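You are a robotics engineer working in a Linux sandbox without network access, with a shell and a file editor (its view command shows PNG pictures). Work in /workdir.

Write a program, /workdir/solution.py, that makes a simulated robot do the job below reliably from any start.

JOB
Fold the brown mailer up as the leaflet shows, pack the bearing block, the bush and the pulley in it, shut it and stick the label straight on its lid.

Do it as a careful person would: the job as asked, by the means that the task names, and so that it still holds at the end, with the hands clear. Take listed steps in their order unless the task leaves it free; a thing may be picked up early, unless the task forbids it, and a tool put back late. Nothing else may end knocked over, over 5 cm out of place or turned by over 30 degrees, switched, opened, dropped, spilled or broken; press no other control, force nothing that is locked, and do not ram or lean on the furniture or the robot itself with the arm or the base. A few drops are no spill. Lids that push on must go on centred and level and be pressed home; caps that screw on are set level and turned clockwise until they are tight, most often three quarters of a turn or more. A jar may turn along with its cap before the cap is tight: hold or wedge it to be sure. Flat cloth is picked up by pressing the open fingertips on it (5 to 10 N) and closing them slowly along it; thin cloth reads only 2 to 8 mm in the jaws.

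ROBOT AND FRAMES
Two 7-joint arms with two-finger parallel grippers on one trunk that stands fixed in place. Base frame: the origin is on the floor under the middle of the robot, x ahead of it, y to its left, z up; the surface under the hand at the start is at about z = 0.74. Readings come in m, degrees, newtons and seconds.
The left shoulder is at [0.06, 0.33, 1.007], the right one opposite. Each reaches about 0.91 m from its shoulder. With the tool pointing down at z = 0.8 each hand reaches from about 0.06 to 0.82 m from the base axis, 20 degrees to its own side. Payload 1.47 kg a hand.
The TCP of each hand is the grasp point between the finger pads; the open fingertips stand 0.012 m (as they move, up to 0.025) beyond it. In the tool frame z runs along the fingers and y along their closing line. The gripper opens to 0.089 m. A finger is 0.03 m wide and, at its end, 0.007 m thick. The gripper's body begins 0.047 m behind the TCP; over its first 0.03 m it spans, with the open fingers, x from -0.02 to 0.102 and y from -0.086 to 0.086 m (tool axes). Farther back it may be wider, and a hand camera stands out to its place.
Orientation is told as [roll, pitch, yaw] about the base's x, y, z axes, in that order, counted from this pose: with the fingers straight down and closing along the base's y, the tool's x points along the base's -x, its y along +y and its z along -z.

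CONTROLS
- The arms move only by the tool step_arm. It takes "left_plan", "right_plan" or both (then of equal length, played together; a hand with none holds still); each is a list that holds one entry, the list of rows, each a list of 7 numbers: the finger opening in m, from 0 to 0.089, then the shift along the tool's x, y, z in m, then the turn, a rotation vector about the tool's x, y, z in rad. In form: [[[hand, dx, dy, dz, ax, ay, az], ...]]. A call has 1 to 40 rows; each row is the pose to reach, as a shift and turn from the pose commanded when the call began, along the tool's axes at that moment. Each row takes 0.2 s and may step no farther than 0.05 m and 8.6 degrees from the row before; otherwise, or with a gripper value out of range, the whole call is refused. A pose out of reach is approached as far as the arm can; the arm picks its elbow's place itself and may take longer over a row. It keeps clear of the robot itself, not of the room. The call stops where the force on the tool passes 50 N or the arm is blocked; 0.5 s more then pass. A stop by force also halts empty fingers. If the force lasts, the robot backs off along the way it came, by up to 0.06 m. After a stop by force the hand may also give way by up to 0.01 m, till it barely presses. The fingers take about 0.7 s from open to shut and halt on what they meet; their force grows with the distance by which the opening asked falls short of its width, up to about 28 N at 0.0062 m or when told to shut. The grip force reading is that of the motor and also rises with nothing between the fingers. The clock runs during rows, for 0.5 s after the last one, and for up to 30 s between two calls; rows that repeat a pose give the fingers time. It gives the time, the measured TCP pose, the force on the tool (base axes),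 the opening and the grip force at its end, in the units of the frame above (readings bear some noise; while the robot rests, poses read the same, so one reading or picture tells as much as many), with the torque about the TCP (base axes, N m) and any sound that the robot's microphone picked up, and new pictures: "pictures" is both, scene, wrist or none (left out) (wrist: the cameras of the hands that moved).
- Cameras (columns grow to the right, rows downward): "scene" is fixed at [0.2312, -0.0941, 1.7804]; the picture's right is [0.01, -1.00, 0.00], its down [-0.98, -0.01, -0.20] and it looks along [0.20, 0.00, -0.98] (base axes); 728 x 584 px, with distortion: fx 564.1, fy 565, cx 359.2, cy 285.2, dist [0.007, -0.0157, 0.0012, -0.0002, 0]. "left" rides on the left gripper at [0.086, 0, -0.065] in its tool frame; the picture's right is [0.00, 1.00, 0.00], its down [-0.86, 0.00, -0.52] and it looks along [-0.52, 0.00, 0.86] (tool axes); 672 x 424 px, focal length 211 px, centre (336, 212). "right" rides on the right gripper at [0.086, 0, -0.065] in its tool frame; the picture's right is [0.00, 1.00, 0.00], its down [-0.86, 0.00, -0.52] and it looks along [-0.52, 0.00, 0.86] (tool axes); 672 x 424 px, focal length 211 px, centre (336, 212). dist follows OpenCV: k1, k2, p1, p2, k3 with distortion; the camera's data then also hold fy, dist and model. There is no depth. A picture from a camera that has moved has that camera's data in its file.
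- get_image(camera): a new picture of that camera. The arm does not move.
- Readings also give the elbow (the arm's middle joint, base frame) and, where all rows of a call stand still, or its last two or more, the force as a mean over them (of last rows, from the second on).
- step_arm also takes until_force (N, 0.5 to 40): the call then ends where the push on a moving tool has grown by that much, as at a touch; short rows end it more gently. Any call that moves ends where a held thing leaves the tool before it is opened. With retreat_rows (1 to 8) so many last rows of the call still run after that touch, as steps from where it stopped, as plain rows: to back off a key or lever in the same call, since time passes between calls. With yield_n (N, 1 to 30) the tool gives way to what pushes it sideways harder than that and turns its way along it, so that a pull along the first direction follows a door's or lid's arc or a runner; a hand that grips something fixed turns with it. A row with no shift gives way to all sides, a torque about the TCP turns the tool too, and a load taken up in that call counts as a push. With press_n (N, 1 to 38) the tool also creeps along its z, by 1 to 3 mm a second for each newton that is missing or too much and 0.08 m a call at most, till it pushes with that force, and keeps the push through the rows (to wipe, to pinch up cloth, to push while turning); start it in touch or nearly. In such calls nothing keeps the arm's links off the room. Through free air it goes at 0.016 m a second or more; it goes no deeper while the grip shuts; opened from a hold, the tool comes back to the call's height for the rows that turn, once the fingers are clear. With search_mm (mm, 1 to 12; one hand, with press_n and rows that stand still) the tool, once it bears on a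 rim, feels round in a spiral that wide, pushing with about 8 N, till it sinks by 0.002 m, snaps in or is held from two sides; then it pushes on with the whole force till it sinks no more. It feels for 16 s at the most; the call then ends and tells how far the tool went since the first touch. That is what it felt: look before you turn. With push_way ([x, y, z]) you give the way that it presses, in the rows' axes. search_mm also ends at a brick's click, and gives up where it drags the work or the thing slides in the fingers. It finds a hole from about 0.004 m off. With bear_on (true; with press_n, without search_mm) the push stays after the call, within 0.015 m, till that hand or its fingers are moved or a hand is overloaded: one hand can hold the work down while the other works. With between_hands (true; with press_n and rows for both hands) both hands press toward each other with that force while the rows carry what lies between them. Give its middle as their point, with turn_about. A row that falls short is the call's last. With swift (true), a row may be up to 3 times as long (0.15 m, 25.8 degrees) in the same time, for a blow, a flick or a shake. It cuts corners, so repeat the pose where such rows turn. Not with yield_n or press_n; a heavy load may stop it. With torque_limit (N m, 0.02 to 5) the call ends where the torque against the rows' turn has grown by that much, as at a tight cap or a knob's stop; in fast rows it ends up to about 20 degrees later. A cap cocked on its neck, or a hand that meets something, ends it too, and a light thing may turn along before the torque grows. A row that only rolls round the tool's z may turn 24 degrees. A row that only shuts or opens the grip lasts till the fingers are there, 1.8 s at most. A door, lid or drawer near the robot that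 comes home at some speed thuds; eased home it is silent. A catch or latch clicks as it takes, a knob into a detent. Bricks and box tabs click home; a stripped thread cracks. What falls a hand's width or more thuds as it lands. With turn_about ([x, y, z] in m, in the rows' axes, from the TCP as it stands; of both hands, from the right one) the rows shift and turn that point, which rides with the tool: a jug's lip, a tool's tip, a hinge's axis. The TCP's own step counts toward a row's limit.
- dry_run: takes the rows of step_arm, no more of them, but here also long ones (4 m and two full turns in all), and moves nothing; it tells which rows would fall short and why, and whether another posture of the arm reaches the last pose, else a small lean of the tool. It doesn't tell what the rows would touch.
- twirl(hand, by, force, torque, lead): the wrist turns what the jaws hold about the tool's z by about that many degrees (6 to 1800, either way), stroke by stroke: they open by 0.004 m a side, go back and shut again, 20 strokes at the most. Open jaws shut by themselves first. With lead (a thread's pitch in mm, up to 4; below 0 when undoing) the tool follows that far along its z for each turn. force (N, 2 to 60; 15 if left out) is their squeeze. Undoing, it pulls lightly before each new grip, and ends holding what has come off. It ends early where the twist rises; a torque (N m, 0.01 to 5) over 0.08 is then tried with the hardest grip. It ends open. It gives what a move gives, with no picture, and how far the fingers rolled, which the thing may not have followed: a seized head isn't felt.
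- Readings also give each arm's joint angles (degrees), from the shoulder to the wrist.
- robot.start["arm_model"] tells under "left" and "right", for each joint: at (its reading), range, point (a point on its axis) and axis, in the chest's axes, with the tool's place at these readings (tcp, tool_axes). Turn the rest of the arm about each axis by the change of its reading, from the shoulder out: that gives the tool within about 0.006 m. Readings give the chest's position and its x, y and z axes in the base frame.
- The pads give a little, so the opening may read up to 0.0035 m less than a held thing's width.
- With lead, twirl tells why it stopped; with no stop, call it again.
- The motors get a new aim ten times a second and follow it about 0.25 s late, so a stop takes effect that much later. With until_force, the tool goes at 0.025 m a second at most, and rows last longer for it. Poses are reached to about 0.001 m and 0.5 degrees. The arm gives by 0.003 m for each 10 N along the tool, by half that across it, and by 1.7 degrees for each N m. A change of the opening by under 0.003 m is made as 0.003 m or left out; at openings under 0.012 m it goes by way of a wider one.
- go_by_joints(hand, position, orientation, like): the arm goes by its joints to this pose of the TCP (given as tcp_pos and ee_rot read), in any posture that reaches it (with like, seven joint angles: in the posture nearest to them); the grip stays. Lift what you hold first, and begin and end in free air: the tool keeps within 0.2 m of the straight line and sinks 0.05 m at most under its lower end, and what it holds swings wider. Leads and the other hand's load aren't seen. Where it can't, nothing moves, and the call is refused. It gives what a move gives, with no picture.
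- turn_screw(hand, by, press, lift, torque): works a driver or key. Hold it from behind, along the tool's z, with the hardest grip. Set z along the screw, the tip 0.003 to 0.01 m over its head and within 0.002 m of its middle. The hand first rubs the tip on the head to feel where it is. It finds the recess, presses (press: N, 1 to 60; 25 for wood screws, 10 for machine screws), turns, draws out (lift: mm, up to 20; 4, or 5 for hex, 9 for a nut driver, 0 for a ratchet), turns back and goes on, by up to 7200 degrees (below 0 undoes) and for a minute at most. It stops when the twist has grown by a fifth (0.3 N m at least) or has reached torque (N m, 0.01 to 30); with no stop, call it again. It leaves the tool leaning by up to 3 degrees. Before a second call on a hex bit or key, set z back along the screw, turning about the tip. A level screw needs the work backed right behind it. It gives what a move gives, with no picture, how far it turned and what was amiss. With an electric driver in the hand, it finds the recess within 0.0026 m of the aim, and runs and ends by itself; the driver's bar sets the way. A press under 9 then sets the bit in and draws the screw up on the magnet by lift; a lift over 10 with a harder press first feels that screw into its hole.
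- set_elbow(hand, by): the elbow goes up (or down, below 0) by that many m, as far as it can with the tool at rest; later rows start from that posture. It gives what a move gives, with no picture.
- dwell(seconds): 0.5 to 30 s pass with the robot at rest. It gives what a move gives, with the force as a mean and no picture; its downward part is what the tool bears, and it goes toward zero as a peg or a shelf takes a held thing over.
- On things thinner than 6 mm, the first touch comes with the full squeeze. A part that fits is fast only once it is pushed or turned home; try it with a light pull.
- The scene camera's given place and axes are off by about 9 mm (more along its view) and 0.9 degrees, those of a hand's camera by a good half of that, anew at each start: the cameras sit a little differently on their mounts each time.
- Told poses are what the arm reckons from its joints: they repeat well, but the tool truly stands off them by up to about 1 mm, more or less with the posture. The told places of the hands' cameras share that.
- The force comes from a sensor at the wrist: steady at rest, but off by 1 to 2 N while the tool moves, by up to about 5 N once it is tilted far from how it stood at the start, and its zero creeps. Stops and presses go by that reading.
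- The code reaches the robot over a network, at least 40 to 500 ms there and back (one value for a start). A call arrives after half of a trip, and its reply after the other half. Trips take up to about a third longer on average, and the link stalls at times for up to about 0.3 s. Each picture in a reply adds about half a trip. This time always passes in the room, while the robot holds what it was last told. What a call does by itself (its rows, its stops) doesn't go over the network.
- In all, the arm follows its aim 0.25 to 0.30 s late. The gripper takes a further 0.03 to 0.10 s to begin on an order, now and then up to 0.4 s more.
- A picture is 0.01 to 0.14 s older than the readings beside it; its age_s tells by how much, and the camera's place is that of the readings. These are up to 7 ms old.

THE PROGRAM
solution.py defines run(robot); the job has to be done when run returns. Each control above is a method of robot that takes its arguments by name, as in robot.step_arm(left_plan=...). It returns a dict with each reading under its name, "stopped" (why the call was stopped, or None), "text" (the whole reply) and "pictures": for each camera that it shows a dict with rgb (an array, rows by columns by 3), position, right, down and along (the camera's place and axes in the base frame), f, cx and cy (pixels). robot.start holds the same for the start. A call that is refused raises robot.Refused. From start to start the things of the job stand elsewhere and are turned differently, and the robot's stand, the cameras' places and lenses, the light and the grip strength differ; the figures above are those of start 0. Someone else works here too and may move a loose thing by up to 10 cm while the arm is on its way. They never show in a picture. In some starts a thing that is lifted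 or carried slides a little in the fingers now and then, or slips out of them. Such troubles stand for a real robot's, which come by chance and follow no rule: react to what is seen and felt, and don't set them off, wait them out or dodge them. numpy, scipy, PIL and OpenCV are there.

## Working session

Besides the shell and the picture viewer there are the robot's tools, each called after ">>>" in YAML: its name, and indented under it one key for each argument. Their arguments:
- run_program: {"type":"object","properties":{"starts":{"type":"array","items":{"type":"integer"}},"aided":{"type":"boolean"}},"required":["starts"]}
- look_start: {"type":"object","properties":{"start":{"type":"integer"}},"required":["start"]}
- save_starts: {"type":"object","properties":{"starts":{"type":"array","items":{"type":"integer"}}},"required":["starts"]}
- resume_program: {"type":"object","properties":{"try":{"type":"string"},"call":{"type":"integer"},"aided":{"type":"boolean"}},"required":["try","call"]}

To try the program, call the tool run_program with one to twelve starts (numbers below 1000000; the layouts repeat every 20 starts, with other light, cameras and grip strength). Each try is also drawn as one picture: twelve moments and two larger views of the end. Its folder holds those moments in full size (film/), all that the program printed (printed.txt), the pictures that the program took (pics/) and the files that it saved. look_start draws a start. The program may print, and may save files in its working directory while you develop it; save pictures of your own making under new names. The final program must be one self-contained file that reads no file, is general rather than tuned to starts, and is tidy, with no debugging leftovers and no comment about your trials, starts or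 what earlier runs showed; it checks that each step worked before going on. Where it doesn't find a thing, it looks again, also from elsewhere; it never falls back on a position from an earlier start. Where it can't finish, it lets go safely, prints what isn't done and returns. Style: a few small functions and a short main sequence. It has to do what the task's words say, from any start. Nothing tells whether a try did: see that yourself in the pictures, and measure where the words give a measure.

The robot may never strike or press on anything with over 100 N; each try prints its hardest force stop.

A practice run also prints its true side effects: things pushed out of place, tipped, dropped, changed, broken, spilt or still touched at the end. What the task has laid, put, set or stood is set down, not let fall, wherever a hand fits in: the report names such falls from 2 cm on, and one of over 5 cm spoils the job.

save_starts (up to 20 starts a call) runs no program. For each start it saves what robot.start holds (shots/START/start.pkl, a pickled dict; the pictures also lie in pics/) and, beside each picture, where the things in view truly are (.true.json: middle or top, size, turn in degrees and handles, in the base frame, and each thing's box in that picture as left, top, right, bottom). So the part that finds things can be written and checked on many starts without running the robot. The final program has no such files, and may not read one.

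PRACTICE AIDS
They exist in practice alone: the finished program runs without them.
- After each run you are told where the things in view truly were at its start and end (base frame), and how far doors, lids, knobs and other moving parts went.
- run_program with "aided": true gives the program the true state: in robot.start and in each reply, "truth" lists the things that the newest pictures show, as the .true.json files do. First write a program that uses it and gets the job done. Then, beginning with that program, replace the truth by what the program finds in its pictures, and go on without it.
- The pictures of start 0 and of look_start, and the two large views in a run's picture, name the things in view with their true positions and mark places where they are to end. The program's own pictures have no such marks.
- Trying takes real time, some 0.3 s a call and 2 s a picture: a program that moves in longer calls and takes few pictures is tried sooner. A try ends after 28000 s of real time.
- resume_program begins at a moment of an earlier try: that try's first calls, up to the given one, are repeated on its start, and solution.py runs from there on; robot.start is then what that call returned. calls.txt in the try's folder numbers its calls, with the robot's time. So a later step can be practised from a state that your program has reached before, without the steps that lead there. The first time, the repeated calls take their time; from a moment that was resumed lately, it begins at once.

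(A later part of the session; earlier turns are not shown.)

```bash
cd /workdir && grep -l -i "drag\|def slide\|def shove" runs/*/solution.py | head -40 | tr '\n' ' '; echo; for f in $(grep -l -i "def drag\|def slide" runs/0[0-3]*/solution.py | head -8); do d=$(dirname $f); echo "== $d"; head -5 $d/printed.txt | cut -c1-200; done; f=$(grep -l -i "def drag\|def slide" runs/0[0-3]*/solution.py | tail -1); sed -n '/^def \(drag\|slide\)/,/^$/p' $f | head -50
```

```text
runs/039_start16/solution.py runs/040_start16/solution.py runs/041_start16/solution.py runs/042_start16/solution.py runs/043_start16/solution.py runs/044_start16/solution.py runs/045_start16/solution.py runs/046_start16/solution.py runs/047_start16/solution.py runs/048_start16/solution.py runs/049_start16/solution.py runs/050_start16/solution.py runs/051_start16/solution.py runs/052_start16/solution.py runs/053_start16/solution.py runs/054_start16/solution.py runs/055_start16/solution.py runs/056_start16/solution.py runs/057_start16/solution.py runs/058_start16/solution.py runs/059_start16/solution.py runs/060_start16/solution.py runs/061_start16/solution.py runs/062_start16/solution.py runs/063_start16/solution.py runs/064_start16/solution.py runs/065_start16/solution.py runs/066_start16/solution.py runs/067_start16/solution.py runs/068_start16/solution.py runs/069_start16/solution.py runs/071_start16/solution.py runs/071_start3/solution.py 
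```

```bash
cd /workdir; ls; wc -l src/*.py dev/*.py; cat mk2.sh; cat src/a_head.py src/b_motion.py
```

```text
__pycache__
dev
geo.py
mk.sh
mk2.sh
mont.py
old
pics
rect.py
runs
shots
solution.py
src
start0
t1.py
t2.py
t3.py
t4.py
t5.py
t6.py
tab.py
    43 src/a_head.py
   225 src/b_motion.py
   270 src/c_see.py
   160 src/d_place.py
   222 src/e_fold.py
   101 src/f_pack.py
    85 src/g_lid.py
    79 src/h_label.py
    12 src/i_main.py
    25 dev/e1.py
    15 dev/e10.py
    34 dev/e2.py
    25 dev/e3.py
    19 dev/e4.py
    37 dev/e5.py
    26 dev/e5b.py
    18 dev/e6.py
    23 dev/e7.py
    39 dev/e8.py
    36 dev/e9.py
    17 dev/gripview.py
   114 dev/hook.py
    39 dev/kin.py
    71 dev/lib0.py
    56 dev/lid.py
    38 dev/m1.py
    16 dev/m2.py
    12 dev/m3.py
    16 dev/m4.py
    27 dev/pack.py
    12 dev/rectlib.py
    57 dev/side.py
    33 dev/trace.py
  2002 total
#!/bin/bash
cd /workdir; cat src/*.py dev/hook.py "$@" > solution.py; python3 -m py_compile solution.py && echo ok; date +%T
"""Fold a cardboard mailer, pack three parts in it, shut it and label it.

Lengths are in mm and angles in degrees. The mailer's frame has its origin on the table under the
middle of the base panel, x along the box and y toward the lid. A stance is seven numbers: the
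place of the fingertips, the turn of the hand, its lean along x and y, and the finger opening.
"""
import re

import cv2
import numpy as np
from scipy.optimize import least_squares
from scipy.spatial.transform import Rotation

TABLE = 740.0
REACH = 695.0  # of a wrist from its shoulder
OUTWARD, AHEAD, INWARD = 0.0, -90.0, -180.0  # where the hand's camera stands out
DOWN = np.diag([-1.0, 1.0, -1.0])


class Trouble(Exception):
    """A step did not work."""


def vec(*values):
    return np.array(values, float)


def heading(angle):
    return vec(np.cos(np.radians(angle)), np.sin(np.radians(angle)))


def rotation(axis, angle):
    return cv2.Rodrigues(np.radians(angle) * np.asarray(axis, float))[0]


def turned(xy, angle):
    return np.asarray(xy, float) @ rotation((0, 0, 1), angle)[:2, :2].T


def wrap(angle, period=360.0):
    return (angle + period / 2) % period - period / 2


# ---------------------------------------------------------------- moving the arms

def tip_length(opening):
    """How far the fingertips stand beyond the TCP."""
    return np.sqrt(55.0 ** 2 - (opening / 2 - 8.9) ** 2) - 29.77


def tool_pose(stance):
    """TCP and tool axes of a stance in the base frame."""
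    axes = rotation((-stance[5], stance[4], 0), 1) @ rotation((0, 0, 1), stance[3]) @ DOWN
    return stance[:3] - axes[:, 2] * tip_length(stance[6]), axes


def natural_joints(side, stance):
    """Joint angles of an unswung posture that comes near a stance."""
    tcp, axes = tool_pose(stance)
    wrist = tcp - 250 * axes[:, 2] - vec(60, -330 * side, 0)
    bearing = np.degrees(np.arctan2(wrist[1], wrist[0]))
    return [side * bearing, 0, 0, 115, 0, 65, np.clip(side * (bearing - stance[3]) - 180, -170, 170)]


def row_count(change, step):
    """How many rows a change of stance takes."""
    lean = np.hypot(*change[4:6])
    shift = np.linalg.norm(change[:3]) + 0.45 * lean + 0.3 * abs(change[6])
    only_rolls = np.abs(np.delete(change, 3)).max() < 1e-6
    return int(max(shift / step, np.hypot(change[3], lean) / (23 if only_rolls else 8.2)) - 1e-6) + 1


class Hand:
    def __init__(self, rig, name):
        self.rig, self.name = rig, name
        self.side = 1 if name == 'right' else -1
        self.shoulder = vec(60, -330 * self.side)
        turn = -self.side * (rig.reply[name + '_joint angles'][6] + 180)
        self.stance = vec(0, 0, 0, turn, 0, 0, np.clip(self.opening(), 0, 89))
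        self.zero, self.mount, self.white = np.zeros(3), np.zeros(6), None
        self.resync()

    def measured(self):
        reply = self.rig.reply
        axes = Rotation.from_euler('xyz', reply[self.name + '_ee_rot'], degrees=True).as_matrix() @ DOWN
        back = -axes[:, 2]
        lean = back[:2] / np.sinc(np.arccos(min(back[2], 1)) / np.pi) * 180 / np.pi
        flat = rotation((lean[1], -lean[0], 0), 1) @ axes @ DOWN
        turn = self.stance[3] + wrap(np.degrees(np.arctan2(flat[1, 0], flat[0, 0])) - self.stance[3])
        tip = 1000 * vec(*reply[self.name + '_tcp_pos']) - back * tip_length(self.stance[6])
        return np.r_[tip, turn, lean, self.stance[6]]

    def resync(self):
        self.stance = self.measured()

    def force(self):
        reply = self.rig.reply
        return vec(*reply.get(self.name + '_mean force', reply[self.name + '_force'])) - self.zero

    def opening(self):
        return 1000 * self.rig.reply[self.name + '_opening']

    def solids(self):
        """The corners of generous shapes round each finger and round the gripper's body."""
        tcp, axes = tool_pose(self.stance)
        pad, tip = self.opening() / 2, tip_length(self.opening())
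        finger = vec(*[(x, y, z) for x in (-22, 22) for y, z in ((pad - 6, tip + 6), (pad + 14, tip + 6), (pad / 2 - 6, -55), (pad + 60, -55))])
        body = np.mgrid[-45:46:90, -55:56:110, -400:-39:360].reshape(3, -1).T
        return tcp + vec(finger, finger * (1, -1, 1), body) @ axes.T

    def shifted(self, x=0, y=0, z=0, opening=None):
        stance = self.stance + vec(x, y, z, 0, 0, 0, 0)
        stance[6] = stance[6] if opening is None else opening
        return stance

    def rows(self, ways, step=45.0):
        """Rows along stances; a way is a stance, or a stance with the longest step toward it."""
        rows, last = [], self.stance
        for way in ways:
            goal, longest = way if isinstance(way, tuple) else (way, step)
            rows += list(np.linspace(last, goal, row_count(goal - last, longest) + 1)[1:])
            last = goal
        return rows

    def go(self, *ways, step=45.0, rest=0, **options):
        rows = self.rows(ways, step)
        return self.rig.play({self: rows + [(rows or [self.stance])[-1]] * rest}, **options)

    def jump(self, stance):
        """Go by the joints, which also brings the arm back to an unswung posture."""
        tcp, axes = tool_pose(np.r_[stance[:6], self.stance[6]])
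        self.rig.reply = self.rig.robot.go_by_joints(
            hand=self.name, position=(tcp / 1000).tolist(),
            orientation=Rotation.from_matrix(axes @ DOWN).as_euler('xyz', degrees=True).tolist(),
            like=[float(q) for q in natural_joints(self.side, stance)])
        self.stance = np.r_[stance[:6], self.stance[6]]

    def give(self, force):
        """How far the arm yields to a force on the fingertips."""
        reach = self.stance[:2] - self.shoulder
        axes = rotation((0, 0, 1), np.degrees(np.arctan2(reach[1], reach[0])))
        far = np.linalg.norm(reach) / 500
        return axes @ vec((0.68, 0, 0.36 * far), (0, 0.7 * far ** 2, 0), (0.36 * far, 0, 0.68 * far)) @ axes.T @ force

    def tare(self):
        self.zero = self.zero + self.force()

    def bear(self, force, within):
        """Lean on what the fingertips touch until it pushes back with this force."""
        touch = self.stance[:3]
        for _ in range(4):
            missing = force - self.force()
            if np.linalg.norm(missing) < within:
                return
            self.go(self.shifted(*-self.give(missing)), step=4, rest=2)
            if np.linalg.norm(self.measured()[:3] - touch) > 9:
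                raise Trouble('the fingertips found no hold')

    def pushing(self, stance, down):
        """The stance to ask for so that the fingertips press down there with this force."""
        return stance - np.r_[self.give(vec(0, 0, down)), 0, 0, 0, 0]

    def back_off(self):
        """Take the load off and draw the fingers back along their length."""
        touch = np.r_[self.measured()[:3], self.stance[3:]]
        back = -tool_pose(touch)[1][:, 2]
        way = np.clip((TABLE + 100 - touch[2]) / max(back[2], 0.1), 0, 110)
        self.go((touch, 10), touch + np.r_[way * back, 0, 0, 0, 0], step=30)

    def swung(self):
        """Whether the elbow has wandered far from its natural place."""
        return abs(self.rig.reply[self.name + '_joint angles'][2]) > 50


class Rig:
    def __init__(self, robot):
        self.robot, self.reply, self.clicks = robot, robot.start, 0
        self.hands = self.left, self.right = Hand(self, 'left'), Hand(self, 'right')

    def other(self, hand):
        return self.left if hand is self.right else self.right

    def together(self, *ways, **options):
        """Move both hands in step; a way is their stances, or these with the longest step toward them."""
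        plans = {hand: [hand.stance] for hand in self.hands}
        for way in ways + ways[-1:]:
            stances, step = way if isinstance(way, tuple) else (way, 45)
            count = max(row_count(stances[hand] - plans[hand][-1], step) for hand in self.hands)
            for hand, rows in plans.items():
                rows += list(np.linspace(rows[-1], stances[hand], count + 1)[1:])
        return self.play({hand: rows[1:] for hand, rows in plans.items()}, **options)

    def play(self, plans, **options):
        """Play rows for one hand or both. Tells whether the call ended at a touch."""
        length = max(len(rows) for rows in plans.values())
        plans = {hand: rows + (rows or [hand.stance])[-1:] * (length - len(rows)) for hand, rows in plans.items()}
        done = 0
        while done < length:
            call = {}
            for hand, rows in plans.items():
                tcp, axes = tool_pose(hand.stance)
                call[hand.name + '_plan'] = [[
                    [row[6] / 1000, *(axes.T @ (pose[0] - tcp) / 1000), *Rotation.from_matrix(axes.T @ pose[1]).as_rotvec()]
                    for row, pose in ((row, tool_pose(row)) for row in rows[done:done + 40])]]
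            call = {key: np.array(plan).tolist() for key, plan in call.items()}
            self.reply = self.robot.step_arm(**call, **options)
            self.clicks += ' '.join(re.findall('heard:.*', self.reply['text'])).count('click')
            stopped = self.reply['stopped'] or ''
            short = 'out of reach' in self.reply['text']
            found = re.search(r'row (\d+)', self.reply['text']) if stopped or short else None
            done = done + int(found.group(1)) if found else min(done + 40, length)
            for hand, rows in plans.items():
                hand.stance = rows[done - 1].copy()
                if stopped or short:
                    hand.resync()
            if short:
                raise Trouble('a pose is out of reach')
            if 'held thing left' in stopped:
                done -= 1
            elif stopped and 'until_force' in options and 'limit' not in stopped:
                return True
            elif stopped:
                raise Trouble('the arm was stopped: ' + stopped)
        return False


class Frame:
    """A place and a turn on the table. For a hand, x counts toward that hand's own side."""

    def __init__(self, *pose):
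        self.pose = vec(*pose)

    @property
    def origin(self):
        return self.pose[:2]

    @property
    def yaw(self):
        return self.pose[2]

    def local(self, xy):
        return turned(xy - self.origin, -self.yaw)

    def point(self, x, y, z=0.0):
        return np.r_[self.origin + turned((x, y), self.yaw), TABLE + z]

    def direction(self, hand, x, y):
        return np.r_[turned((-hand.side * x, y), self.yaw), 0]

    def stance(self, hand, x, y, z, turn, lean=(0, 0), opening=0):
        """The stance whose lowest fingertip corner is at height z; far out, the hand leans to get there."""
        stance = np.r_[self.point(-hand.side * x, y, z), wrap(self.yaw - 90) - hand.side * (270 + turn),
                       self.direction(hand, *lean)[:2], opening]
        reach = stance[:2] + 4.3 * stance[4:6] - hand.shoulder
        stance[4:6] -= reach * max(0.0, 1 - REACH / np.linalg.norm(reach)) / 4.3
        stance[2] += np.abs(tool_pose(stance)[1][2, :2]) @ (15, 7 + opening / 2)
        return stance

    def centred(self, hand, x, y, z, *rest):
        """The stance with the point between the fingertips at height z."""
        stance = self.stance(hand, x, y, z, *rest)
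        stance[2] = TABLE + z
        return stance

    def padded(self, hand, x, z, opening, lean, finger):
        """The stance with the tip of the outer (1) or inner (-1) finger's pad at x and z."""
        x, z = vec(x, z) - finger * opening / 2 * heading(-lean)
        return self.centred(hand, x, 0, z, AHEAD, (lean, 0), opening)
```

```bash
cd /workdir; cat src/c_see.py
```

```text
# ---------------------------------------------------------------- seeing

PLAN = np.mgrid[120:900:2.0, -720:780:2.0].transpose(1, 2, 0)  # the places that a plan of the table shows
MOUNT = vec(4, 4, 4, 0.5, 0.5, 0.5)  # how far a camera may sit from its told place and axes


def sample(image, pixels, outside=0.0):
    return cv2.remap(image.astype('f4'), pixels.astype('f4'), None, cv2.INTER_LINEAR, borderValue=outside)


class View:
    """A picture of a hand's camera, with its colours counted against that of the table."""

    def __init__(self, hand, picture):
        self.hand, self.focal, self.centre = hand, picture['f'], vec(picture['cx'], picture['cy'])
        self.position = 1000 * vec(*picture['position'])
        self.axes = vec(picture['right'], picture['down'], picture['along'])
        rgb = picture['rgb'].astype('f4')
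        if hand.white is None:
            table = sample(rgb, self.pixels(np.insert(PLAN[140:290, 135:610], 2, TABLE, -1))).reshape(-1, 3)
            hand.white = np.median(table[table[:, 2] >= np.percentile(table[:, 2], 60)], 0)
        self.light = rgb[..., 2] / hand.white[2]
        red, green, blue = np.log(cv2.GaussianBlur(rgb / hand.white, (0, 0), 0.8) + 0.03).transpose(2, 0, 1)
        warm, yellow = red - green, green - blue
        self.card = (warm > 0.03) & (warm < 0.35) & (warm + yellow > 0.2) & (yellow < 0.5)
        self.dark = (red < np.log(0.52)) & (green < np.log(0.6)) & ~self.card
        self.bare = (np.abs([warm, yellow, warm + yellow]).max(0) < 0.2) & ~self.dark
        self.colours = {'blue': (warm + yellow < -0.8) & (yellow < -0.3), 'red': warm > 0.7,
                        'brass': (yellow > 0.55) & (warm > 0.05) & (warm < 0.5)}
        self.clear = ~self.hidden()

    def hidden(self):
        """The pixels that the robot's own hands take up."""
        fingers = self.cover([finger for hand in self.hand.rig.hands for finger in hand.solids()[:2]])
        bodies = self.cover(self.hand.rig.other(self.hand).solids()[2:])
        bodies[int(1.75 * self.centre[1]):] = 1
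        return (fingers & self.dark | bodies) > 0

    def pixels(self, points):
        local = ((points - self.position) @ self.axes.T - self.hand.mount[:3]) @ rotation(self.hand.mount[3:], 1)
        return self.centre + self.focal * local[..., :2] / np.maximum(local[..., 2:], 20)

    def cover(self, solids):
        """The pixels that convex solids, given by their corners, take up."""
        mask = np.zeros(self.light.shape, 'u1')
        for corners in self.pixels(np.asarray(solids)):
            cv2.fillConvexPoly(mask, cv2.convexHull(np.rint(8 * corners).astype('i4')), 1, shift=3)
        return mask

    def outline(self, solids):
        """Points on the silhouette of solids, as weights of their corners, and its normals there."""
        corners = self.pixels(solids)
        ahead = (solids - self.position) @ self.axes[2] > 30
        weights, normals = [np.zeros((0, *ahead.shape))], [np.zeros((0, 2))]
        for index, points in enumerate(corners):
            hull = cv2.convexHull(points.astype('f4'), returnPoints=False).ravel()
            for a, b in zip(hull, np.roll(hull, -1)):
                along = points[b] - points[a]
                count = int(min(np.linalg.norm(along) / 5, 40) * ahead[index, [a, b]].all())
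                if count:
                    weights.append(np.zeros((count, *ahead.shape)))
                    weights[-1][:, index, [a, b]] = np.linspace((1, 0), (0, 1), 2 * count + 1)[1::2]
                    normals.append(np.tile(vec(along[1], -along[0]) / np.linalg.norm(along), (count, 1)))
        weights, normals = np.concatenate(weights).reshape(-1, ahead.size), np.concatenate(normals)
        if not len(normals):
            return weights, normals
        beside = (weights @ corners.reshape(-1, 2))[:, None] + normals[:, None] * vec(2, 5)[:, None]
        free = sample(self.cover(solids) | ~self.clear, beside, 1).max(1) < 0.5
        return weights[free], normals[free]

    def edges(self, thing, reach):
        """Match the silhouette of a thing with the edges that lie within so many pixels of it."""
        solids = thing.solids()
        weights, normals = self.outline(solids)
        points = weights @ self.pixels(solids).reshape(-1, 2)
        if not len(points):
            return weights, normals, points
        offsets = np.arange(-reach - 2.5, reach + 2.6, 0.5)
        across = points[:, None] + normals[:, None] * offsets[:, None]
        light, inside, outside = (sample(image, across) for image in thing.contrast(self))
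        rise = cv2.GaussianBlur(light[:, 6:-4] - light[:, 4:-6], (5, 1), 1)
        rows, best = np.arange(len(rise)), np.argmax(rise * inside[:, :-10] * outside[:, 10:], 1)
        before, peak, after = (rise[rows, np.clip(best + step, 0, rise.shape[1] - 1)] for step in (-1, 0, 1))
        found = (peak > 0.06) & (peak > np.maximum(before, after)) & (inside[rows, best] * outside[rows, best + 10] > 0.5)
        offset = offsets[best + 5] + 0.25 * (after - before) / np.maximum(2 * peak - before - after, 1e-6)
        return weights[found], normals[found], (points + normals * offset[:, None])[found]


def look(*hands):
    return [View(hand, hand.rig.robot.get_image(camera=hand.name)['pictures'][hand.name]) for hand in hands]


def fit_edges(thing, views, spread, hands=()):
    """Move a thing, and the cameras of these hands, till its silhouette lies on the pictures' edges.

    The spread tells how far each number of its pose may be off. Gives the share of each view's silhouette that fits.
    """
    states = [thing.pose] + [hand.mount for hand in hands]
    expected, spread = np.concatenate([thing.pose] + [0 * MOUNT] * len(hands)), np.concatenate([spread] + [MOUNT] * len(hands))
    free = spread > 0

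    def misses(change):
        values = expected.copy()
        values[free] += change * spread[free]
        for state, part in zip(states, np.split(values, np.cumsum([len(state) for state in states]))):
            state[:] = part
        solids = thing.solids()
        return [((weights @ view.pixels(solids).reshape(-1, 2) - targets) * normals).sum(1)
                for view, (weights, normals, targets) in zip(views, matches)]

    change = (np.concatenate(states) - expected)[free] / spread[free]
    for reach in (8, 6, 4, 2.5):
        matches = [view.edges(thing, reach) for view in views]
        change = least_squares(lambda c: np.concatenate([*misses(c), c]), change, loss='cauchy', f_scale=reach / 4, max_nfev=12).x
    return [(abs(miss) < 1).sum() / max(len(view.outline(thing.solids())[0]), 25) for view, miss in zip(views, misses(change))]


def plan_of(views, z, pick):
    """How many of the views show something at each place of the plan, as a share, at height z."""
    shown, seen = 0, 1e-3
    for view in views:
        pixels = view.pixels(np.insert(PLAN, 2, TABLE + z, -1))
        shown, seen = shown + sample(pick(view) & view.clear, pixels), seen + sample(view.clear, pixels)
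    return shown / seen


def find_edge(views):
    """How far ahead the table begins."""
    table = plan_of(views, 0, lambda view: view.bare | view.card)[:200, 260:460]
    return PLAN[np.argmax(np.cumsum(0.4 - table.mean(1))), 0, 0]


def find_part(views, name, z=8.0):
    """The frame of a part with y along its length, or None."""
    plan = plan_of(views, z, lambda view: view.colours[PARTS[name][0]]) > 0.4
    ground = plan_of(views, z, lambda view: view.bare | view.card)
    found = []
    for contour in cv2.findContours(plan.astype('u1'), cv2.RETR_EXTERNAL, cv2.CHAIN_APPROX_NONE)[0]:
        column, row = contour[:, 0].T
        middle, (width, length), angle = cv2.minAreaRect(PLAN[row, column].astype('f4'))
        around = ground[max(row.min() - 8, 0):row.max() + 8, max(column.min() - 8, 0):column.max() + 8]
        if 12 < min(width, length) and 24 < max(width, length) < 100 and around.mean() > 0.35:
            found.append((width * length, Frame(*middle, 90 + wrap(angle + 90 * (width > length) - 90, 180))))
    return max(found, key=lambda item: item[0])[1] if found else None


# ---------------------------------------------------------------- the mailer and the label

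EAR = [(95, 57.5), (145, 57.5), (145, 99), (121, 113.5), (95, 113.5)]
PANELS = {  # what each hangs on, where its crease lies, and its corners where x > 0
    'base': (None, (0, -1), [(98.3, -54), (98.3, 54)]),
    'front wall': ('base', (0, -54), [(95, -54), (95, -117)]),
    'back wall': ('base', (0, 54), [(95, 54), (95, 117)]),
    'lid': ('back wall', (0, 117), [(87, 117), (87, 221.5)]),
    'tuck': ('lid', (0, 221.5), [(82, 221.5), (82, 259), (76, 273), (62, 279)]),
    'front ear': ('front wall', (95, 0), [(x, -y) for x, y in EAR]),
    'back ear': ('back wall', (95, 0), EAR),
    'outer wall': ('base', (98.3, 0), [(98.3, -55), (161.4, -55), (161.4, 55), (98.3, 55)]),
    'ridge': ('outer wall', (161.4, 0), [(161.4, -55), (168.3, -55), (168.3, 55), (161.4, 55)]),
    'inner wall': ('ridge', (168.3, 0), [(168.3, -51), (229.5, -48), (229.5, 48), (168.3, 51)]),
    'wing': ('lid', (87, 0), [(87, 120), (105, 125), (120, 138), (133, 155), (140, 172), (140, 197), (87, 215)]),
}
FLAPS = [(name, side) for name, panel in PANELS.items() for side in ((1, -1) if panel[1][0] else (0,))]


def slab(name, side):
    """The corners of a panel of the flat blank, counted from the middle of the card's thickness."""
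    corners = vec(*PANELS[name][2])
    corners = corners * (-side, 1) if side else np.r_[corners, corners * (-1, 1)]
    return vec(*[(x, y, z) for x, y in np.resize(corners, (8, 2)) for z in (-1.5, 1.5)])


class Mailer(Frame):
    """Its pose goes on with the angle of each flap; a flap is a panel's name and the side of the hand beside it."""
    slabs = [slab(*flap) for flap in FLAPS]

    def __init__(self, x, y, yaw):
        super().__init__(x, y, yaw, *[0] * len(FLAPS))
        self.loose = set()  # the flaps that are bent but not locked

    def __getitem__(self, flap):
        return self.pose[3 + FLAPS.index(flap)]

    def solids(self):
        placed = {(None, 0): (rotation((0, 0, 1), self.yaw), self.point(0, 0, 1.5))}
        for (name, side), angle in zip(FLAPS, self.pose[3:]):
            parent, (x, y), _ = PANELS[name]
            axes, origin = placed.get((parent, side)) or placed[parent, 0]
            crease = vec(-side * x, y, 0)
            fold = rotation((np.sign(y), side, 0), angle)
            placed[name, side] = axes @ fold, origin + axes @ (crease - fold @ crease)
        return vec(*[corners @ placed[flap][0].T + placed[flap][1] for flap, corners in zip(FLAPS, self.slabs)])

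    def contrast(self, view):
        """What rises from inside the silhouette to outside, what shows inside and what outside."""
        return view.light, view.card | view.dark, view.bare

    def search(self, views, indices, choices):
        """Take the values for these numbers of the pose at which it best covers the card in the views."""
        gains = [np.where(view.card, 1, np.where(view.dark, -0.1, -1)).astype('f4') * view.clear for view in views]
        expected = self.pose[indices]

        def gain(values):
            self.pose[indices] = values
            solids = self.solids()
            covers = [view.cover(solids) for view in views]
            covered = sum(cv2.mean(image, cover)[0] * cv2.countNonZero(cover) for image, cover in zip(gains, covers))
            return covered - 2 * np.abs(values - expected).sum()

        gain(max(choices, key=gain))

    def seek(self, views, span, turn):
        """Search so far round its present place, and then in ever finer steps."""
        for step in (48, 24, 12, 6, 3):
            shifts, turns = (step * np.arange(-count, count + 1) for count in (span // step, 4 * turn // step))
            self.search(views, [0, 1, 2], [self.pose[:3] + (x, y, a / 4) for x in shifts for y in shifts for a in turns])
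            span, turn = step, step / 4

    def locate(self, views, worked=()):
        """Find it anew, with the angles of the flaps just worked on. Tells how far it has moved."""
        before = self.solids()[0]
        for scan in range(2):
            for flap in worked:
                self.search(views, [3 + FLAPS.index(flap)], [vec(angle) for angle in range(0, 125, 4)])
            if not scan:
                self.seek(views, 144, 36)
        if max(fit_edges(self, views, vec(10, 10, 4, *[6 * (flap in self.loose) for flap in FLAPS]))) < 0.25:
            raise Trouble('the mailer is not clearly seen')
        return np.linalg.norm(self.solids()[0] - before, axis=1).max()

    def bent(self, flaps, angle):
        """Note the angle at which flaps should now stand."""
        self.loose.update(flaps)
        self.pose[[3 + FLAPS.index(flap) for flap in flaps]] = angle

    def locked(self, flaps):
        self.bent(flaps, 90)
        self.loose.difference_update(flaps)


class Label(Frame):
    """The label lying level at a height, with y toward its foot."""

    def __init__(self, x, y, yaw, z):
        super().__init__(x, y, yaw)
        self.z = z

    def solids(self):
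        return vec([self.point(x, y, self.z) for x in (-45, 45) for y in (-33, 33)])

    def contrast(self, view):
        return -view.light, view.bare, view.card | view.dark


def find_label(views, edge):
    """The label on its feeder, known by the feeder's dark top behind it, or None."""
    dark = (plan_of(views, 75, lambda view: view.dark) * (PLAN[..., 0] > edge + 20))[:, :380].astype('f4')
    found = []
    for yaw in range(40, 141, 4):
        x, y = turned(np.mgrid[-150:151:2, -150:151:2].transpose(1, 2, 0), -yaw).transpose(2, 0, 1)
        label, top = (abs(x) < 45) & (abs(y) < 33), (abs(x) < 60) & (abs(y + 54) < 54)
        around = (abs(x) < 75) & (abs(y + 40) < 85) & ~top & ~label
        pattern = sum(weight * area / area.sum() for weight, area in ((1, top & ~label), (-0.6, label), (-0.6, around)))
        _, likeness, _, (column, row) = cv2.minMaxLoc(cv2.matchTemplate(dark, pattern.astype('f4'), cv2.TM_CCORR))
        found.append((likeness, *PLAN[row + 75, column + 75], yaw))
    likeness, *pose = max(found)
    label = Label(*pose, 75.5)
    return label if likeness > 0.5 and max(fit_edges(label, views, vec(9, 9, 5))) > 0.3 else None
```

```bash
cd /workdir; cat src/d_place.py src/e_fold.py
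```

```text
# ---------------------------------------------------------------- trying a step till it has worked

def hover(hand, box, turn=OUTWARD, z=170):
    return box.stance(hand, 200, -20, z, turn, opening=89)


def stand_back(rig, box, turn=OUTWARD):
    """Take both hands off the mailer, the one that bears least first, to where they see it."""
    for hand in sorted(rig.hands, key=lambda hand: hand.force()[2]):
        if hand.stance[2] < TABLE + 100:
            hand.go(hand.shifted(opening=max(hand.stance[6], 16)))
            hand.back_off()
    rig.together({hand: np.r_[hover(hand, box, turn)[:6], hand.stance[6]] for hand in rig.hands},
                 {hand: hover(hand, box, turn) for hand in rig.hands})
    for hand in rig.hands:
        if hand.swung():
            hand.jump(hand.stance)
        hand.tare()


def inspect(rig, box, worked=()):
    """Stand back and find the mailer, from a second place if need be."""
    try:
        stand_back(rig, box)
        box.locate(look(*rig.hands), worked)
    except Trouble:
        stand_back(rig, box, AHEAD)
        box.locate(look(*rig.hands), worked)


def insist(rig, box, what, work, flaps, done):
    """Do some work on these flaps and look at the outcome, until it is done."""
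    for _ in range(4):
        try:
            work()
        except Trouble as trouble:
            print(f'{what}: {trouble}')
        inspect(rig, box, flaps)
        if done():
            return
    raise Trouble(f'could not {what}')


def confirm(hand, box):
    """Make sure that the mailer still lies where it was seen."""
    if box.locate(look(hand)) > 7:
        raise Trouble('the mailer has moved')


# ---------------------------------------------------------------- finding the things

HUB = (0.0, 37.0)  # middle of the smallest circle round the blank


def survey(rig):
    """Find the blank, and true the hands' cameras on it."""
    views = [View(hand, rig.reply['pictures'][hand.name]) for hand in rig.hands]
    box = Mailer(500, 0, 0)
    box.seek(views, 200, 180)
    for height in (210, 260, 190):
        x, y, _ = box.point(*HUB)
        above = Frame(np.clip(x, 400, 540), np.clip(y, -100, 150), 90)
        for turn in (AHEAD, OUTWARD):
            rig.together({hand: above.stance(hand, 150, 0, height, turn, opening=89) for hand in rig.hands})
            views += look(*rig.hands)
        box.seek(views[-4:], 200, 180)
        if min(fit_edges(box, views, np.r_[20, 20, 5, box.pose[3:]], rig.hands)) > 0.6:
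            return box, views
        views = []
    raise Trouble('could not find the mailer')


def scout(hand, what, find):
    """Look for a thing from several places over the hand's side of the table."""
    for x, y, turn in ((450, 330, AHEAD), (560, 250, AHEAD), (420, 430, INWARD), (480, 330, OUTWARD), (450, 220, INWARD)):
        hand.go(hand.shifted(z=TABLE + 260 - hand.stance[2]), Frame(x, 0, 90).stance(hand, y, 0, 260, turn, opening=89), rest=2)
        found = find(look(hand))
        if found:
            return found
    raise Trouble(f'could not find the {what}')


# ---------------------------------------------------------------- bringing the blank into place

def course(box, goal, pivot):
    """Small steps that take the blank to the pivot, turn it there and take it on to the goal."""
    turn = wrap(goal.yaw - box.yaw)
    marks = [np.r_[box.point(*HUB)[:2], 0]] + [np.r_[pivot, 0], np.r_[pivot, turn]] * int(abs(turn) > 8)
    marks.append(np.r_[goal.point(*HUB)[:2], turn])
    steps = [marks[0]]
    for start, end in zip(marks, marks[1:]):
        steps += list(np.linspace(start, end, int(np.linalg.norm((end - start) * (1, 1, 3)) / 18) + 2)[1:])
    return [Mailer(*(step[:2] - turned(HUB, box.yaw + step[2])), box.yaw + step[2]) for step in steps]


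def in_corners(rig, box, flip, slant, gap=0.0, z=0.0):
    """Stances with a closed hand in each of two opposite corners between an ear and a side flap."""
    frame = Frame(*box.origin, box.yaw + flip)
    return {hand: frame.stance(hand, 152.5 + gap, hand.side * slant * (71 + gap), z, AHEAD) for hand in rig.hands}


def shove(rig, box, steps, feeder):
    """Slide the blank as far along its course as one grip of both hands allows."""
    def scope(grip):
        for count, step in enumerate(steps):
            left, right = in_corners(rig, step, *grip).values()
            lean = max(np.hypot(*left[4:6]), np.hypot(*right[4:6]))
            if left[1] - right[1] < 115 or lean > 28 or np.linalg.norm(right[:2] - feeder) < 150:
                return count, 0
        return len(steps), left[1] - right[1]

    grip = max(((flip, slant) for flip in (0, 180) for slant in (-1, 1)), key=scope)
    steps = steps[:max(scope(grip)[0], 5)]
    rig.together(in_corners(rig, box, *grip, 12, 130))
    confirm(rig.left, box)
    rig.together(in_corners(rig, box, *grip, 12, 10), (in_corners(rig, box, *grip, 12), 6), (in_corners(rig, box, *grip), 6),
                 *[in_corners(rig, step, *grip) for step in steps + steps[-1:]],
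                 *[in_corners(rig, steps[-1], *grip, 6, z) for z in (3, 130)])
    box.pose[:3] = steps[-1].pose[:3]


def make_room(rig, parts, steps, views):
    """Set aside the parts that lie in the way of the blank or of the hands round it."""
    taken = [step.solids()[..., :2].reshape(-1, 2) for step in steps]
    taken.append([steps[-1].point(270, y)[:2] for y in (-170, 140)])
    hull = cv2.convexHull(np.concatenate(taken).astype('f4'))
    bare = cv2.erode((plan_of(views, 0, lambda view: view.bare) > 0.5).astype('u1'), np.ones((55, 55)))
    spots = [spot for spot in PLAN[::5, ::5][bare[::5, ::5] > 0] if spot[0] < 640 and spot[1] > steps[-1].origin[1]
             and cv2.pointPolygonTest(hull, tuple(spot), True) < -70]
    for name, part in parts.items():
        if cv2.pointPolygonTest(hull, tuple(part.origin), True) > -55:
            free = [spot for spot in spots if all(np.linalg.norm(spot - other.origin) > 105 for other in parts.values())]
            if not free:
                raise Trouble(f'there is no room for the {name}')
            spot = Frame(*min(free, key=lambda spot: np.linalg.norm(spot - part.origin)), 90)
            set_aside(rig.left, parts, name, spot)


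def prepare(rig):
    """Find everything and bring the blank before the robot, lid toward it, with room to work."""
    box, views = survey(rig)
    edge = find_edge(views[-2:])
    label = find_label(views, edge) or scout(rig.right, 'label', lambda views: find_label(views, edge))
    parts = {name: find_part(views, name) or scout(rig.left, name, lambda views: find_part(views, name)) for name in PARTS}
    feeder_side = max(label.point(x, y)[1] for x in (-60, 60) for y in (33, -110))
    goal = Frame(max(470, edge + 125), max(feeder_side + 320, -10), 90)
    pivot = vec(min(edge + 205, goal.point(*HUB)[0]), goal.origin[1])

    def slide():
        steps = course(box, goal, pivot)
        make_room(rig, parts, steps, views)
        shove(rig, box, steps, label.point(0, -50)[:2])

    def placed():
        return np.abs(goal.local(box.origin)).max() < 20 and abs(wrap(box.yaw - goal.yaw)) < 7

    insist(rig, box, 'slide the blank into place', slide, [], placed)
    return box, parts, label, edge


# ---------------------------------------------------------------- standing the front and back walls and their ears

FRONT, BACK, LID, TUCK = ((name, 0) for name in ('front wall', 'back wall', 'lid', 'tuck'))


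def hold(hand, box, x, y, turn, lean, opening, force, brace=(0, 0)):
    """Press the card down at a place, braced against the other hand's push."""
    hand.go(*[box.stance(hand, x, y, z, turn, lean, opening) for z in (110, 14)], rest=2)
    hand.tare()
    hand.go(box.stance(hand, x, y, 2.5, turn, lean, opening), step=6)
    hand.bear(box.direction(hand, *brace) + vec(0, 0, force), 4)
    confirm(hand.rig.other(hand), box)


def lever(hand, box, stance, outward, force, angle, follow=1.0, step=49):
    """Lift a flap by the friction of the fingertips on its edge; stance(lift, out, up) follows that edge."""
    def push(lift):
        return force * (heading(lift)[0] * box.direction(hand, *outward) + vec(0, 0, heading(lift)[1]))

    hand.go(stance(0, 7, 90), stance(0, 7, 10), rest=2)
    hand.tare()
    hand.go((stance(0, 7, 0), 6), (stance(0, 0, 0), 2.5))
    hand.bear(push(0) + vec(0, 0, 1.8), 0.12 * force + 0.4)
    offset = hand.stance[:3] - stance(0, 0, 0)[:3] + hand.give(push(0))
    hand.go(*[stance(lift, 0, 0) + np.r_[offset - hand.give(push(follow * lift)), 0, 0, 0, 0]
              for lift in np.linspace(0, angle, int(angle / 10.5) + 2)[1:]], step=step)
    hand.go(stance(angle, 4, 4), stance(angle, 18, 10))


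def pry(hand, box, crease, force, angle):
    """Lift the front edge of the blank about a crease, so that the crease keeps a first bend."""
    def stance(lift, out, up):
        reach, z = (117 + crease) * heading(lift)
        return box.stance(hand, 32, crease - reach - 7 - out, z + up - 0.7, OUTWARD)

    hand.go(box.stance(hand, 120, -130, 130, OUTWARD))
    lever(hand, box, stance, (0, -1), force, angle)
    hand.go(box.stance(hand, 150, -110, 190, OUTWARD), hover(hand, box), rest=2)


def swing(length, angle):
    """Fingertip place (outward from the crease, height) that holds a wall at an angle."""
    cos, sin = heading(angle)
    if angle <= 90:
        return length * cos + 1.5 * sin + 13, max(2.0, length * sin - np.interp(angle, (45, 80), (30, 15)))
    proud = 1.5 + max(0.0, 6 * sin + 9 * cos)
    return (length - 15) * cos + proud * sin + 7, 1.5 + (length - 15) * sin - proud * cos


def sweep(hand, box, way, x, length, start, end, lean):
    """Swing the front (way -1) or back wall (way 1) up and far over, and let it come back."""
    def stance(angle, out=0.0, up=0.0):
        reach, z = swing(length, angle)
        return box.stance(hand, x, way * (54 + reach + out), z + up, OUTWARD, lean)

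    back = 0.6 * (end - 15) - 5
    hand.go(box.stance(hand, 210, way * (54 + swing(length, start)[0]), 150, OUTWARD),
            stance(start, 15, 70), stance(start, 15, 12), (stance(start, 8), 10),
            *[(stance(angle), 30) for angle in np.linspace(start, end, int((end - start) / 10) + 2)], rest=2)
    hand.go(*[stance(angle) for angle in np.linspace(end, back, int((end - back) / 12) + 2)[1:]],
            stance(back, 15), stance(back, 15, 40), box.stance(hand, 220, way * 90, 170, OUTWARD), step=35)


def fold_ear(hand, box, way):
    """Swing the ear of the front (way -1) or back wall (way 1) in, on the hand's own side."""
    def stance(angle, out=0.0, aside=0.0, up=0.0):
        cos, sin = heading(angle)
        y = 62 - 36 * sin + 8 * np.clip(2 * cos, -1, 1) + out
        return box.stance(hand, 109 + 36 * cos + aside, way * y, 9 + 3 * sin + up, OUTWARD, (30, 0))

    hand.go(stance(0, 0, 55, 100), stance(0, 28, 15, 75), stance(0, 28, 15, 10), stance(0, 28),
            *[stance(angle) for angle in np.linspace(0, 150, 8)], step=25, rest=2)
    hand.go(stance(110), stance(80), stance(80, 0, 70, 50), step=30)


def stand_walls(rig, box):
    worker, holder = rig.left, rig.right

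    def crease_back():
        hold(holder, box, -15, 90, OUTWARD, (8, 6), 16, 30, (0, 3))
        pry(worker, box, 54, 8, 72)
        box.bent([BACK], 20)

    def stand_front():
        hold(holder, box, -8, 30, OUTWARD, (8, 5), 10, 35, (0, 7))
        if box[FRONT] < 15:
            pry(worker, box, -54, 15, 68)
            box.bent([FRONT], 25)
            box.locate(look(worker), [FRONT])
        if box[FRONT] >= 15:
            sweep(worker, box, -1, 72, 63, 20, 145, (12, 0))
            box.bent([FRONT], 66)

    def stand_back_wall():
        hold(holder, box, 185, 0, OUTWARD, (8, 0), 40, 25)
        sweep(worker, box, 1, 110, 158, 16, 150, (10, 0))
        box.bent([BACK], 66)

    insist(rig, box, 'crease the back wall', crease_back, [BACK], lambda: box[BACK] >= 8)
    insist(rig, box, 'stand the front wall', stand_front, [FRONT], lambda: box[FRONT] >= 52)
    insist(rig, box, 'stand the back wall', stand_back_wall, [BACK], lambda: box[BACK] >= 52)


def fold_ears(rig, box, hand):
    ears = {-1: ('front ear', hand.side), 1: ('back ear', hand.side)}

    def work():
        hold(rig.other(hand), box, 35, 0, AHEAD, (8, 0), 20, 30)
        for way, ear in ears.items():
            fold_ear(hand, box, way)
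            box.bent([ear], 76)

    insist(rig, box, 'fold the ears in', work, ears.values(), lambda: min(box[ear] for ear in ears.values()) >= 50)


# ---------------------------------------------------------------- rolling the side walls in

def lift_flap(hand, box):
    """Bend the end of the side flap up, so that a finger fits under it."""
    def stance(lift, out, up):
        reach, z = 64.3 * heading(lift)
        return box.padded(hand, 166 + reach + out, z + up + 0.6, 24, 10, 1)

    hand.go(box.stance(hand, 240, 0, 120, AHEAD, opening=24))
    lever(hand, box, stance, (1, 0), 8, 54, 0.6, 12)
    hand.go(stance(0, 30, 60))


def roll_side(hand, box):
    """Raise the side flap from below, roll its end over the ears and take it between the fingers."""
    def outer(x, z, opening=36, lean=20):
        return box.padded(hand, x, z, opening, lean, 1)

    def rising(angle, radius=109):
        return outer(*(vec(98.3, 1.5) + radius * heading(angle)))

    def over(angle, opening, lean):
        return outer(*(vec(96.5, 71.3) + 47 * heading(angle)), opening, lean)

    def inner(x, z, lean=0):
        return box.padded(hand, x, z, 102.5 - x, lean, -1)

    hand.go(outer(240, 70), outer(236, 6), rest=1)
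    hand.go((rising(2, 125), 5), *[(rising(angle, radius), 10) for angle, radius in ((10, 121), (20, 117), (30, 113), (45, 109))],
            *[(rising(angle), 14) for angle in (55, 65, 75, 85, 95, 108)], rest=2)
    hand.go(over(150, 36, 25), over(175, 36, 30), over(175, 0, 30), outer(52, 76, 0, 0),
            inner(51, 77, -3), inner(50, 55), inner(60, 37), step=10, rest=2)


def draw_walls(hand, box):
    """Pull the front and back walls upright by their ears on the hand's own side."""
    def stance(x, z, opening, force=0):
        return hand.pushing(box.stance(hand, x, 0, z, OUTWARD, (0, 0), opening), force)

    hand.back_off()
    hand.go(box.stance(hand, 150, 0, 130, AHEAD, opening=20), box.stance(hand, 150, 0, 130, OUTWARD, opening=66),
            stance(103, 110, 66), stance(103, 72, 66), rest=1)
    hand.go(stance(103, 63, 66), stance(103, 56, 66, 8), step=5, rest=2)
    hand.go(stance(102, 53, 48, 10), stance(100, 49, 30, 13), stance(98, 46, 16, 18), step=3, rest=2)


def astride(hand, box, inner, outer, z, force=0, y=18):
    """The stance with a finger on either side of a side wall, leaning away from the lid."""
    return hand.pushing(box.stance(hand, (inner + outer) / 2, y, z, AHEAD, (0, -32), outer - inner), force)


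def seat_side(hand, box):
    """Press the top of the side wall flat, and its inner wall home until the tabs click."""
    def work(*ways):
        hand.go(*[astride(hand, box, *way) for way in ways], step=6, rest=2)

    hand.rig.clicks = 0
    work((64, 101, 30, 0, 12), (70, 101, 19), (78, 101, 18))
    for _ in range(3):
        work((78, 101, 13, 15), (68, 105, 10, 22), (66, 105, 9, 25))
        work((67, 103, 14), (72, 101, 18), (82, 101, 17), (92, 98.5, 15))
        work((92, 98.5, 9, 24))
        work((89.5, 101, 8, 24))
        if hand.rig.clicks:
            return
        work((84, 101, 18))
    raise Trouble('the tabs did not click')


def hold_wall(hand, box):
    """Hold the mailer down by its finished side wall."""
    hand.go(box.stance(hand, 150, -10, 130, AHEAD, opening=45),
            *[astride(hand, box, *way) for way in ((70, 115, 90), (78, 108, 24), (92, 98.5, 20))], rest=1)
    hand.go(astride(hand, box, 92, 98.5, 8, 12), step=6, rest=2)
    confirm(hand.rig.other(hand), box)


def close_side(rig, box, hand, first):
    holder = rig.other(hand)
    outer, ridge, inner = flaps = [(name, hand.side) for name in ('outer wall', 'ridge', 'inner wall')]

    def work():
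        if first:
            hold(holder, box, 35, 0, AHEAD, (8, 0), 20, 30)
        else:
            hold_wall(holder, box)
        if box[outer] + box[ridge] + box[inner] < 25:
            lift_flap(hand, box)
        box.bent(flaps, 50)
        roll_side(hand, box)
        if first:
            draw_walls(holder, box)
        seat_side(hand, box)
        box.bent(flaps + [FRONT, BACK, ('front ear', hand.side), ('back ear', hand.side)], 90)

    insist(rig, box, 'lock a side wall', work, flaps, lambda: rig.clicks and box[outer] > 82)
    box.locked(flaps + [('front ear', hand.side), ('back ear', hand.side)] + [FRONT, BACK] * (not first))


def fold(rig, box):
    stand_walls(rig, box)
    for hand in rig.hands:
        fold_ears(rig, box, hand)
    close_side(rig, box, rig.left, first=True)
    close_side(rig, box, rig.right, first=False)
```

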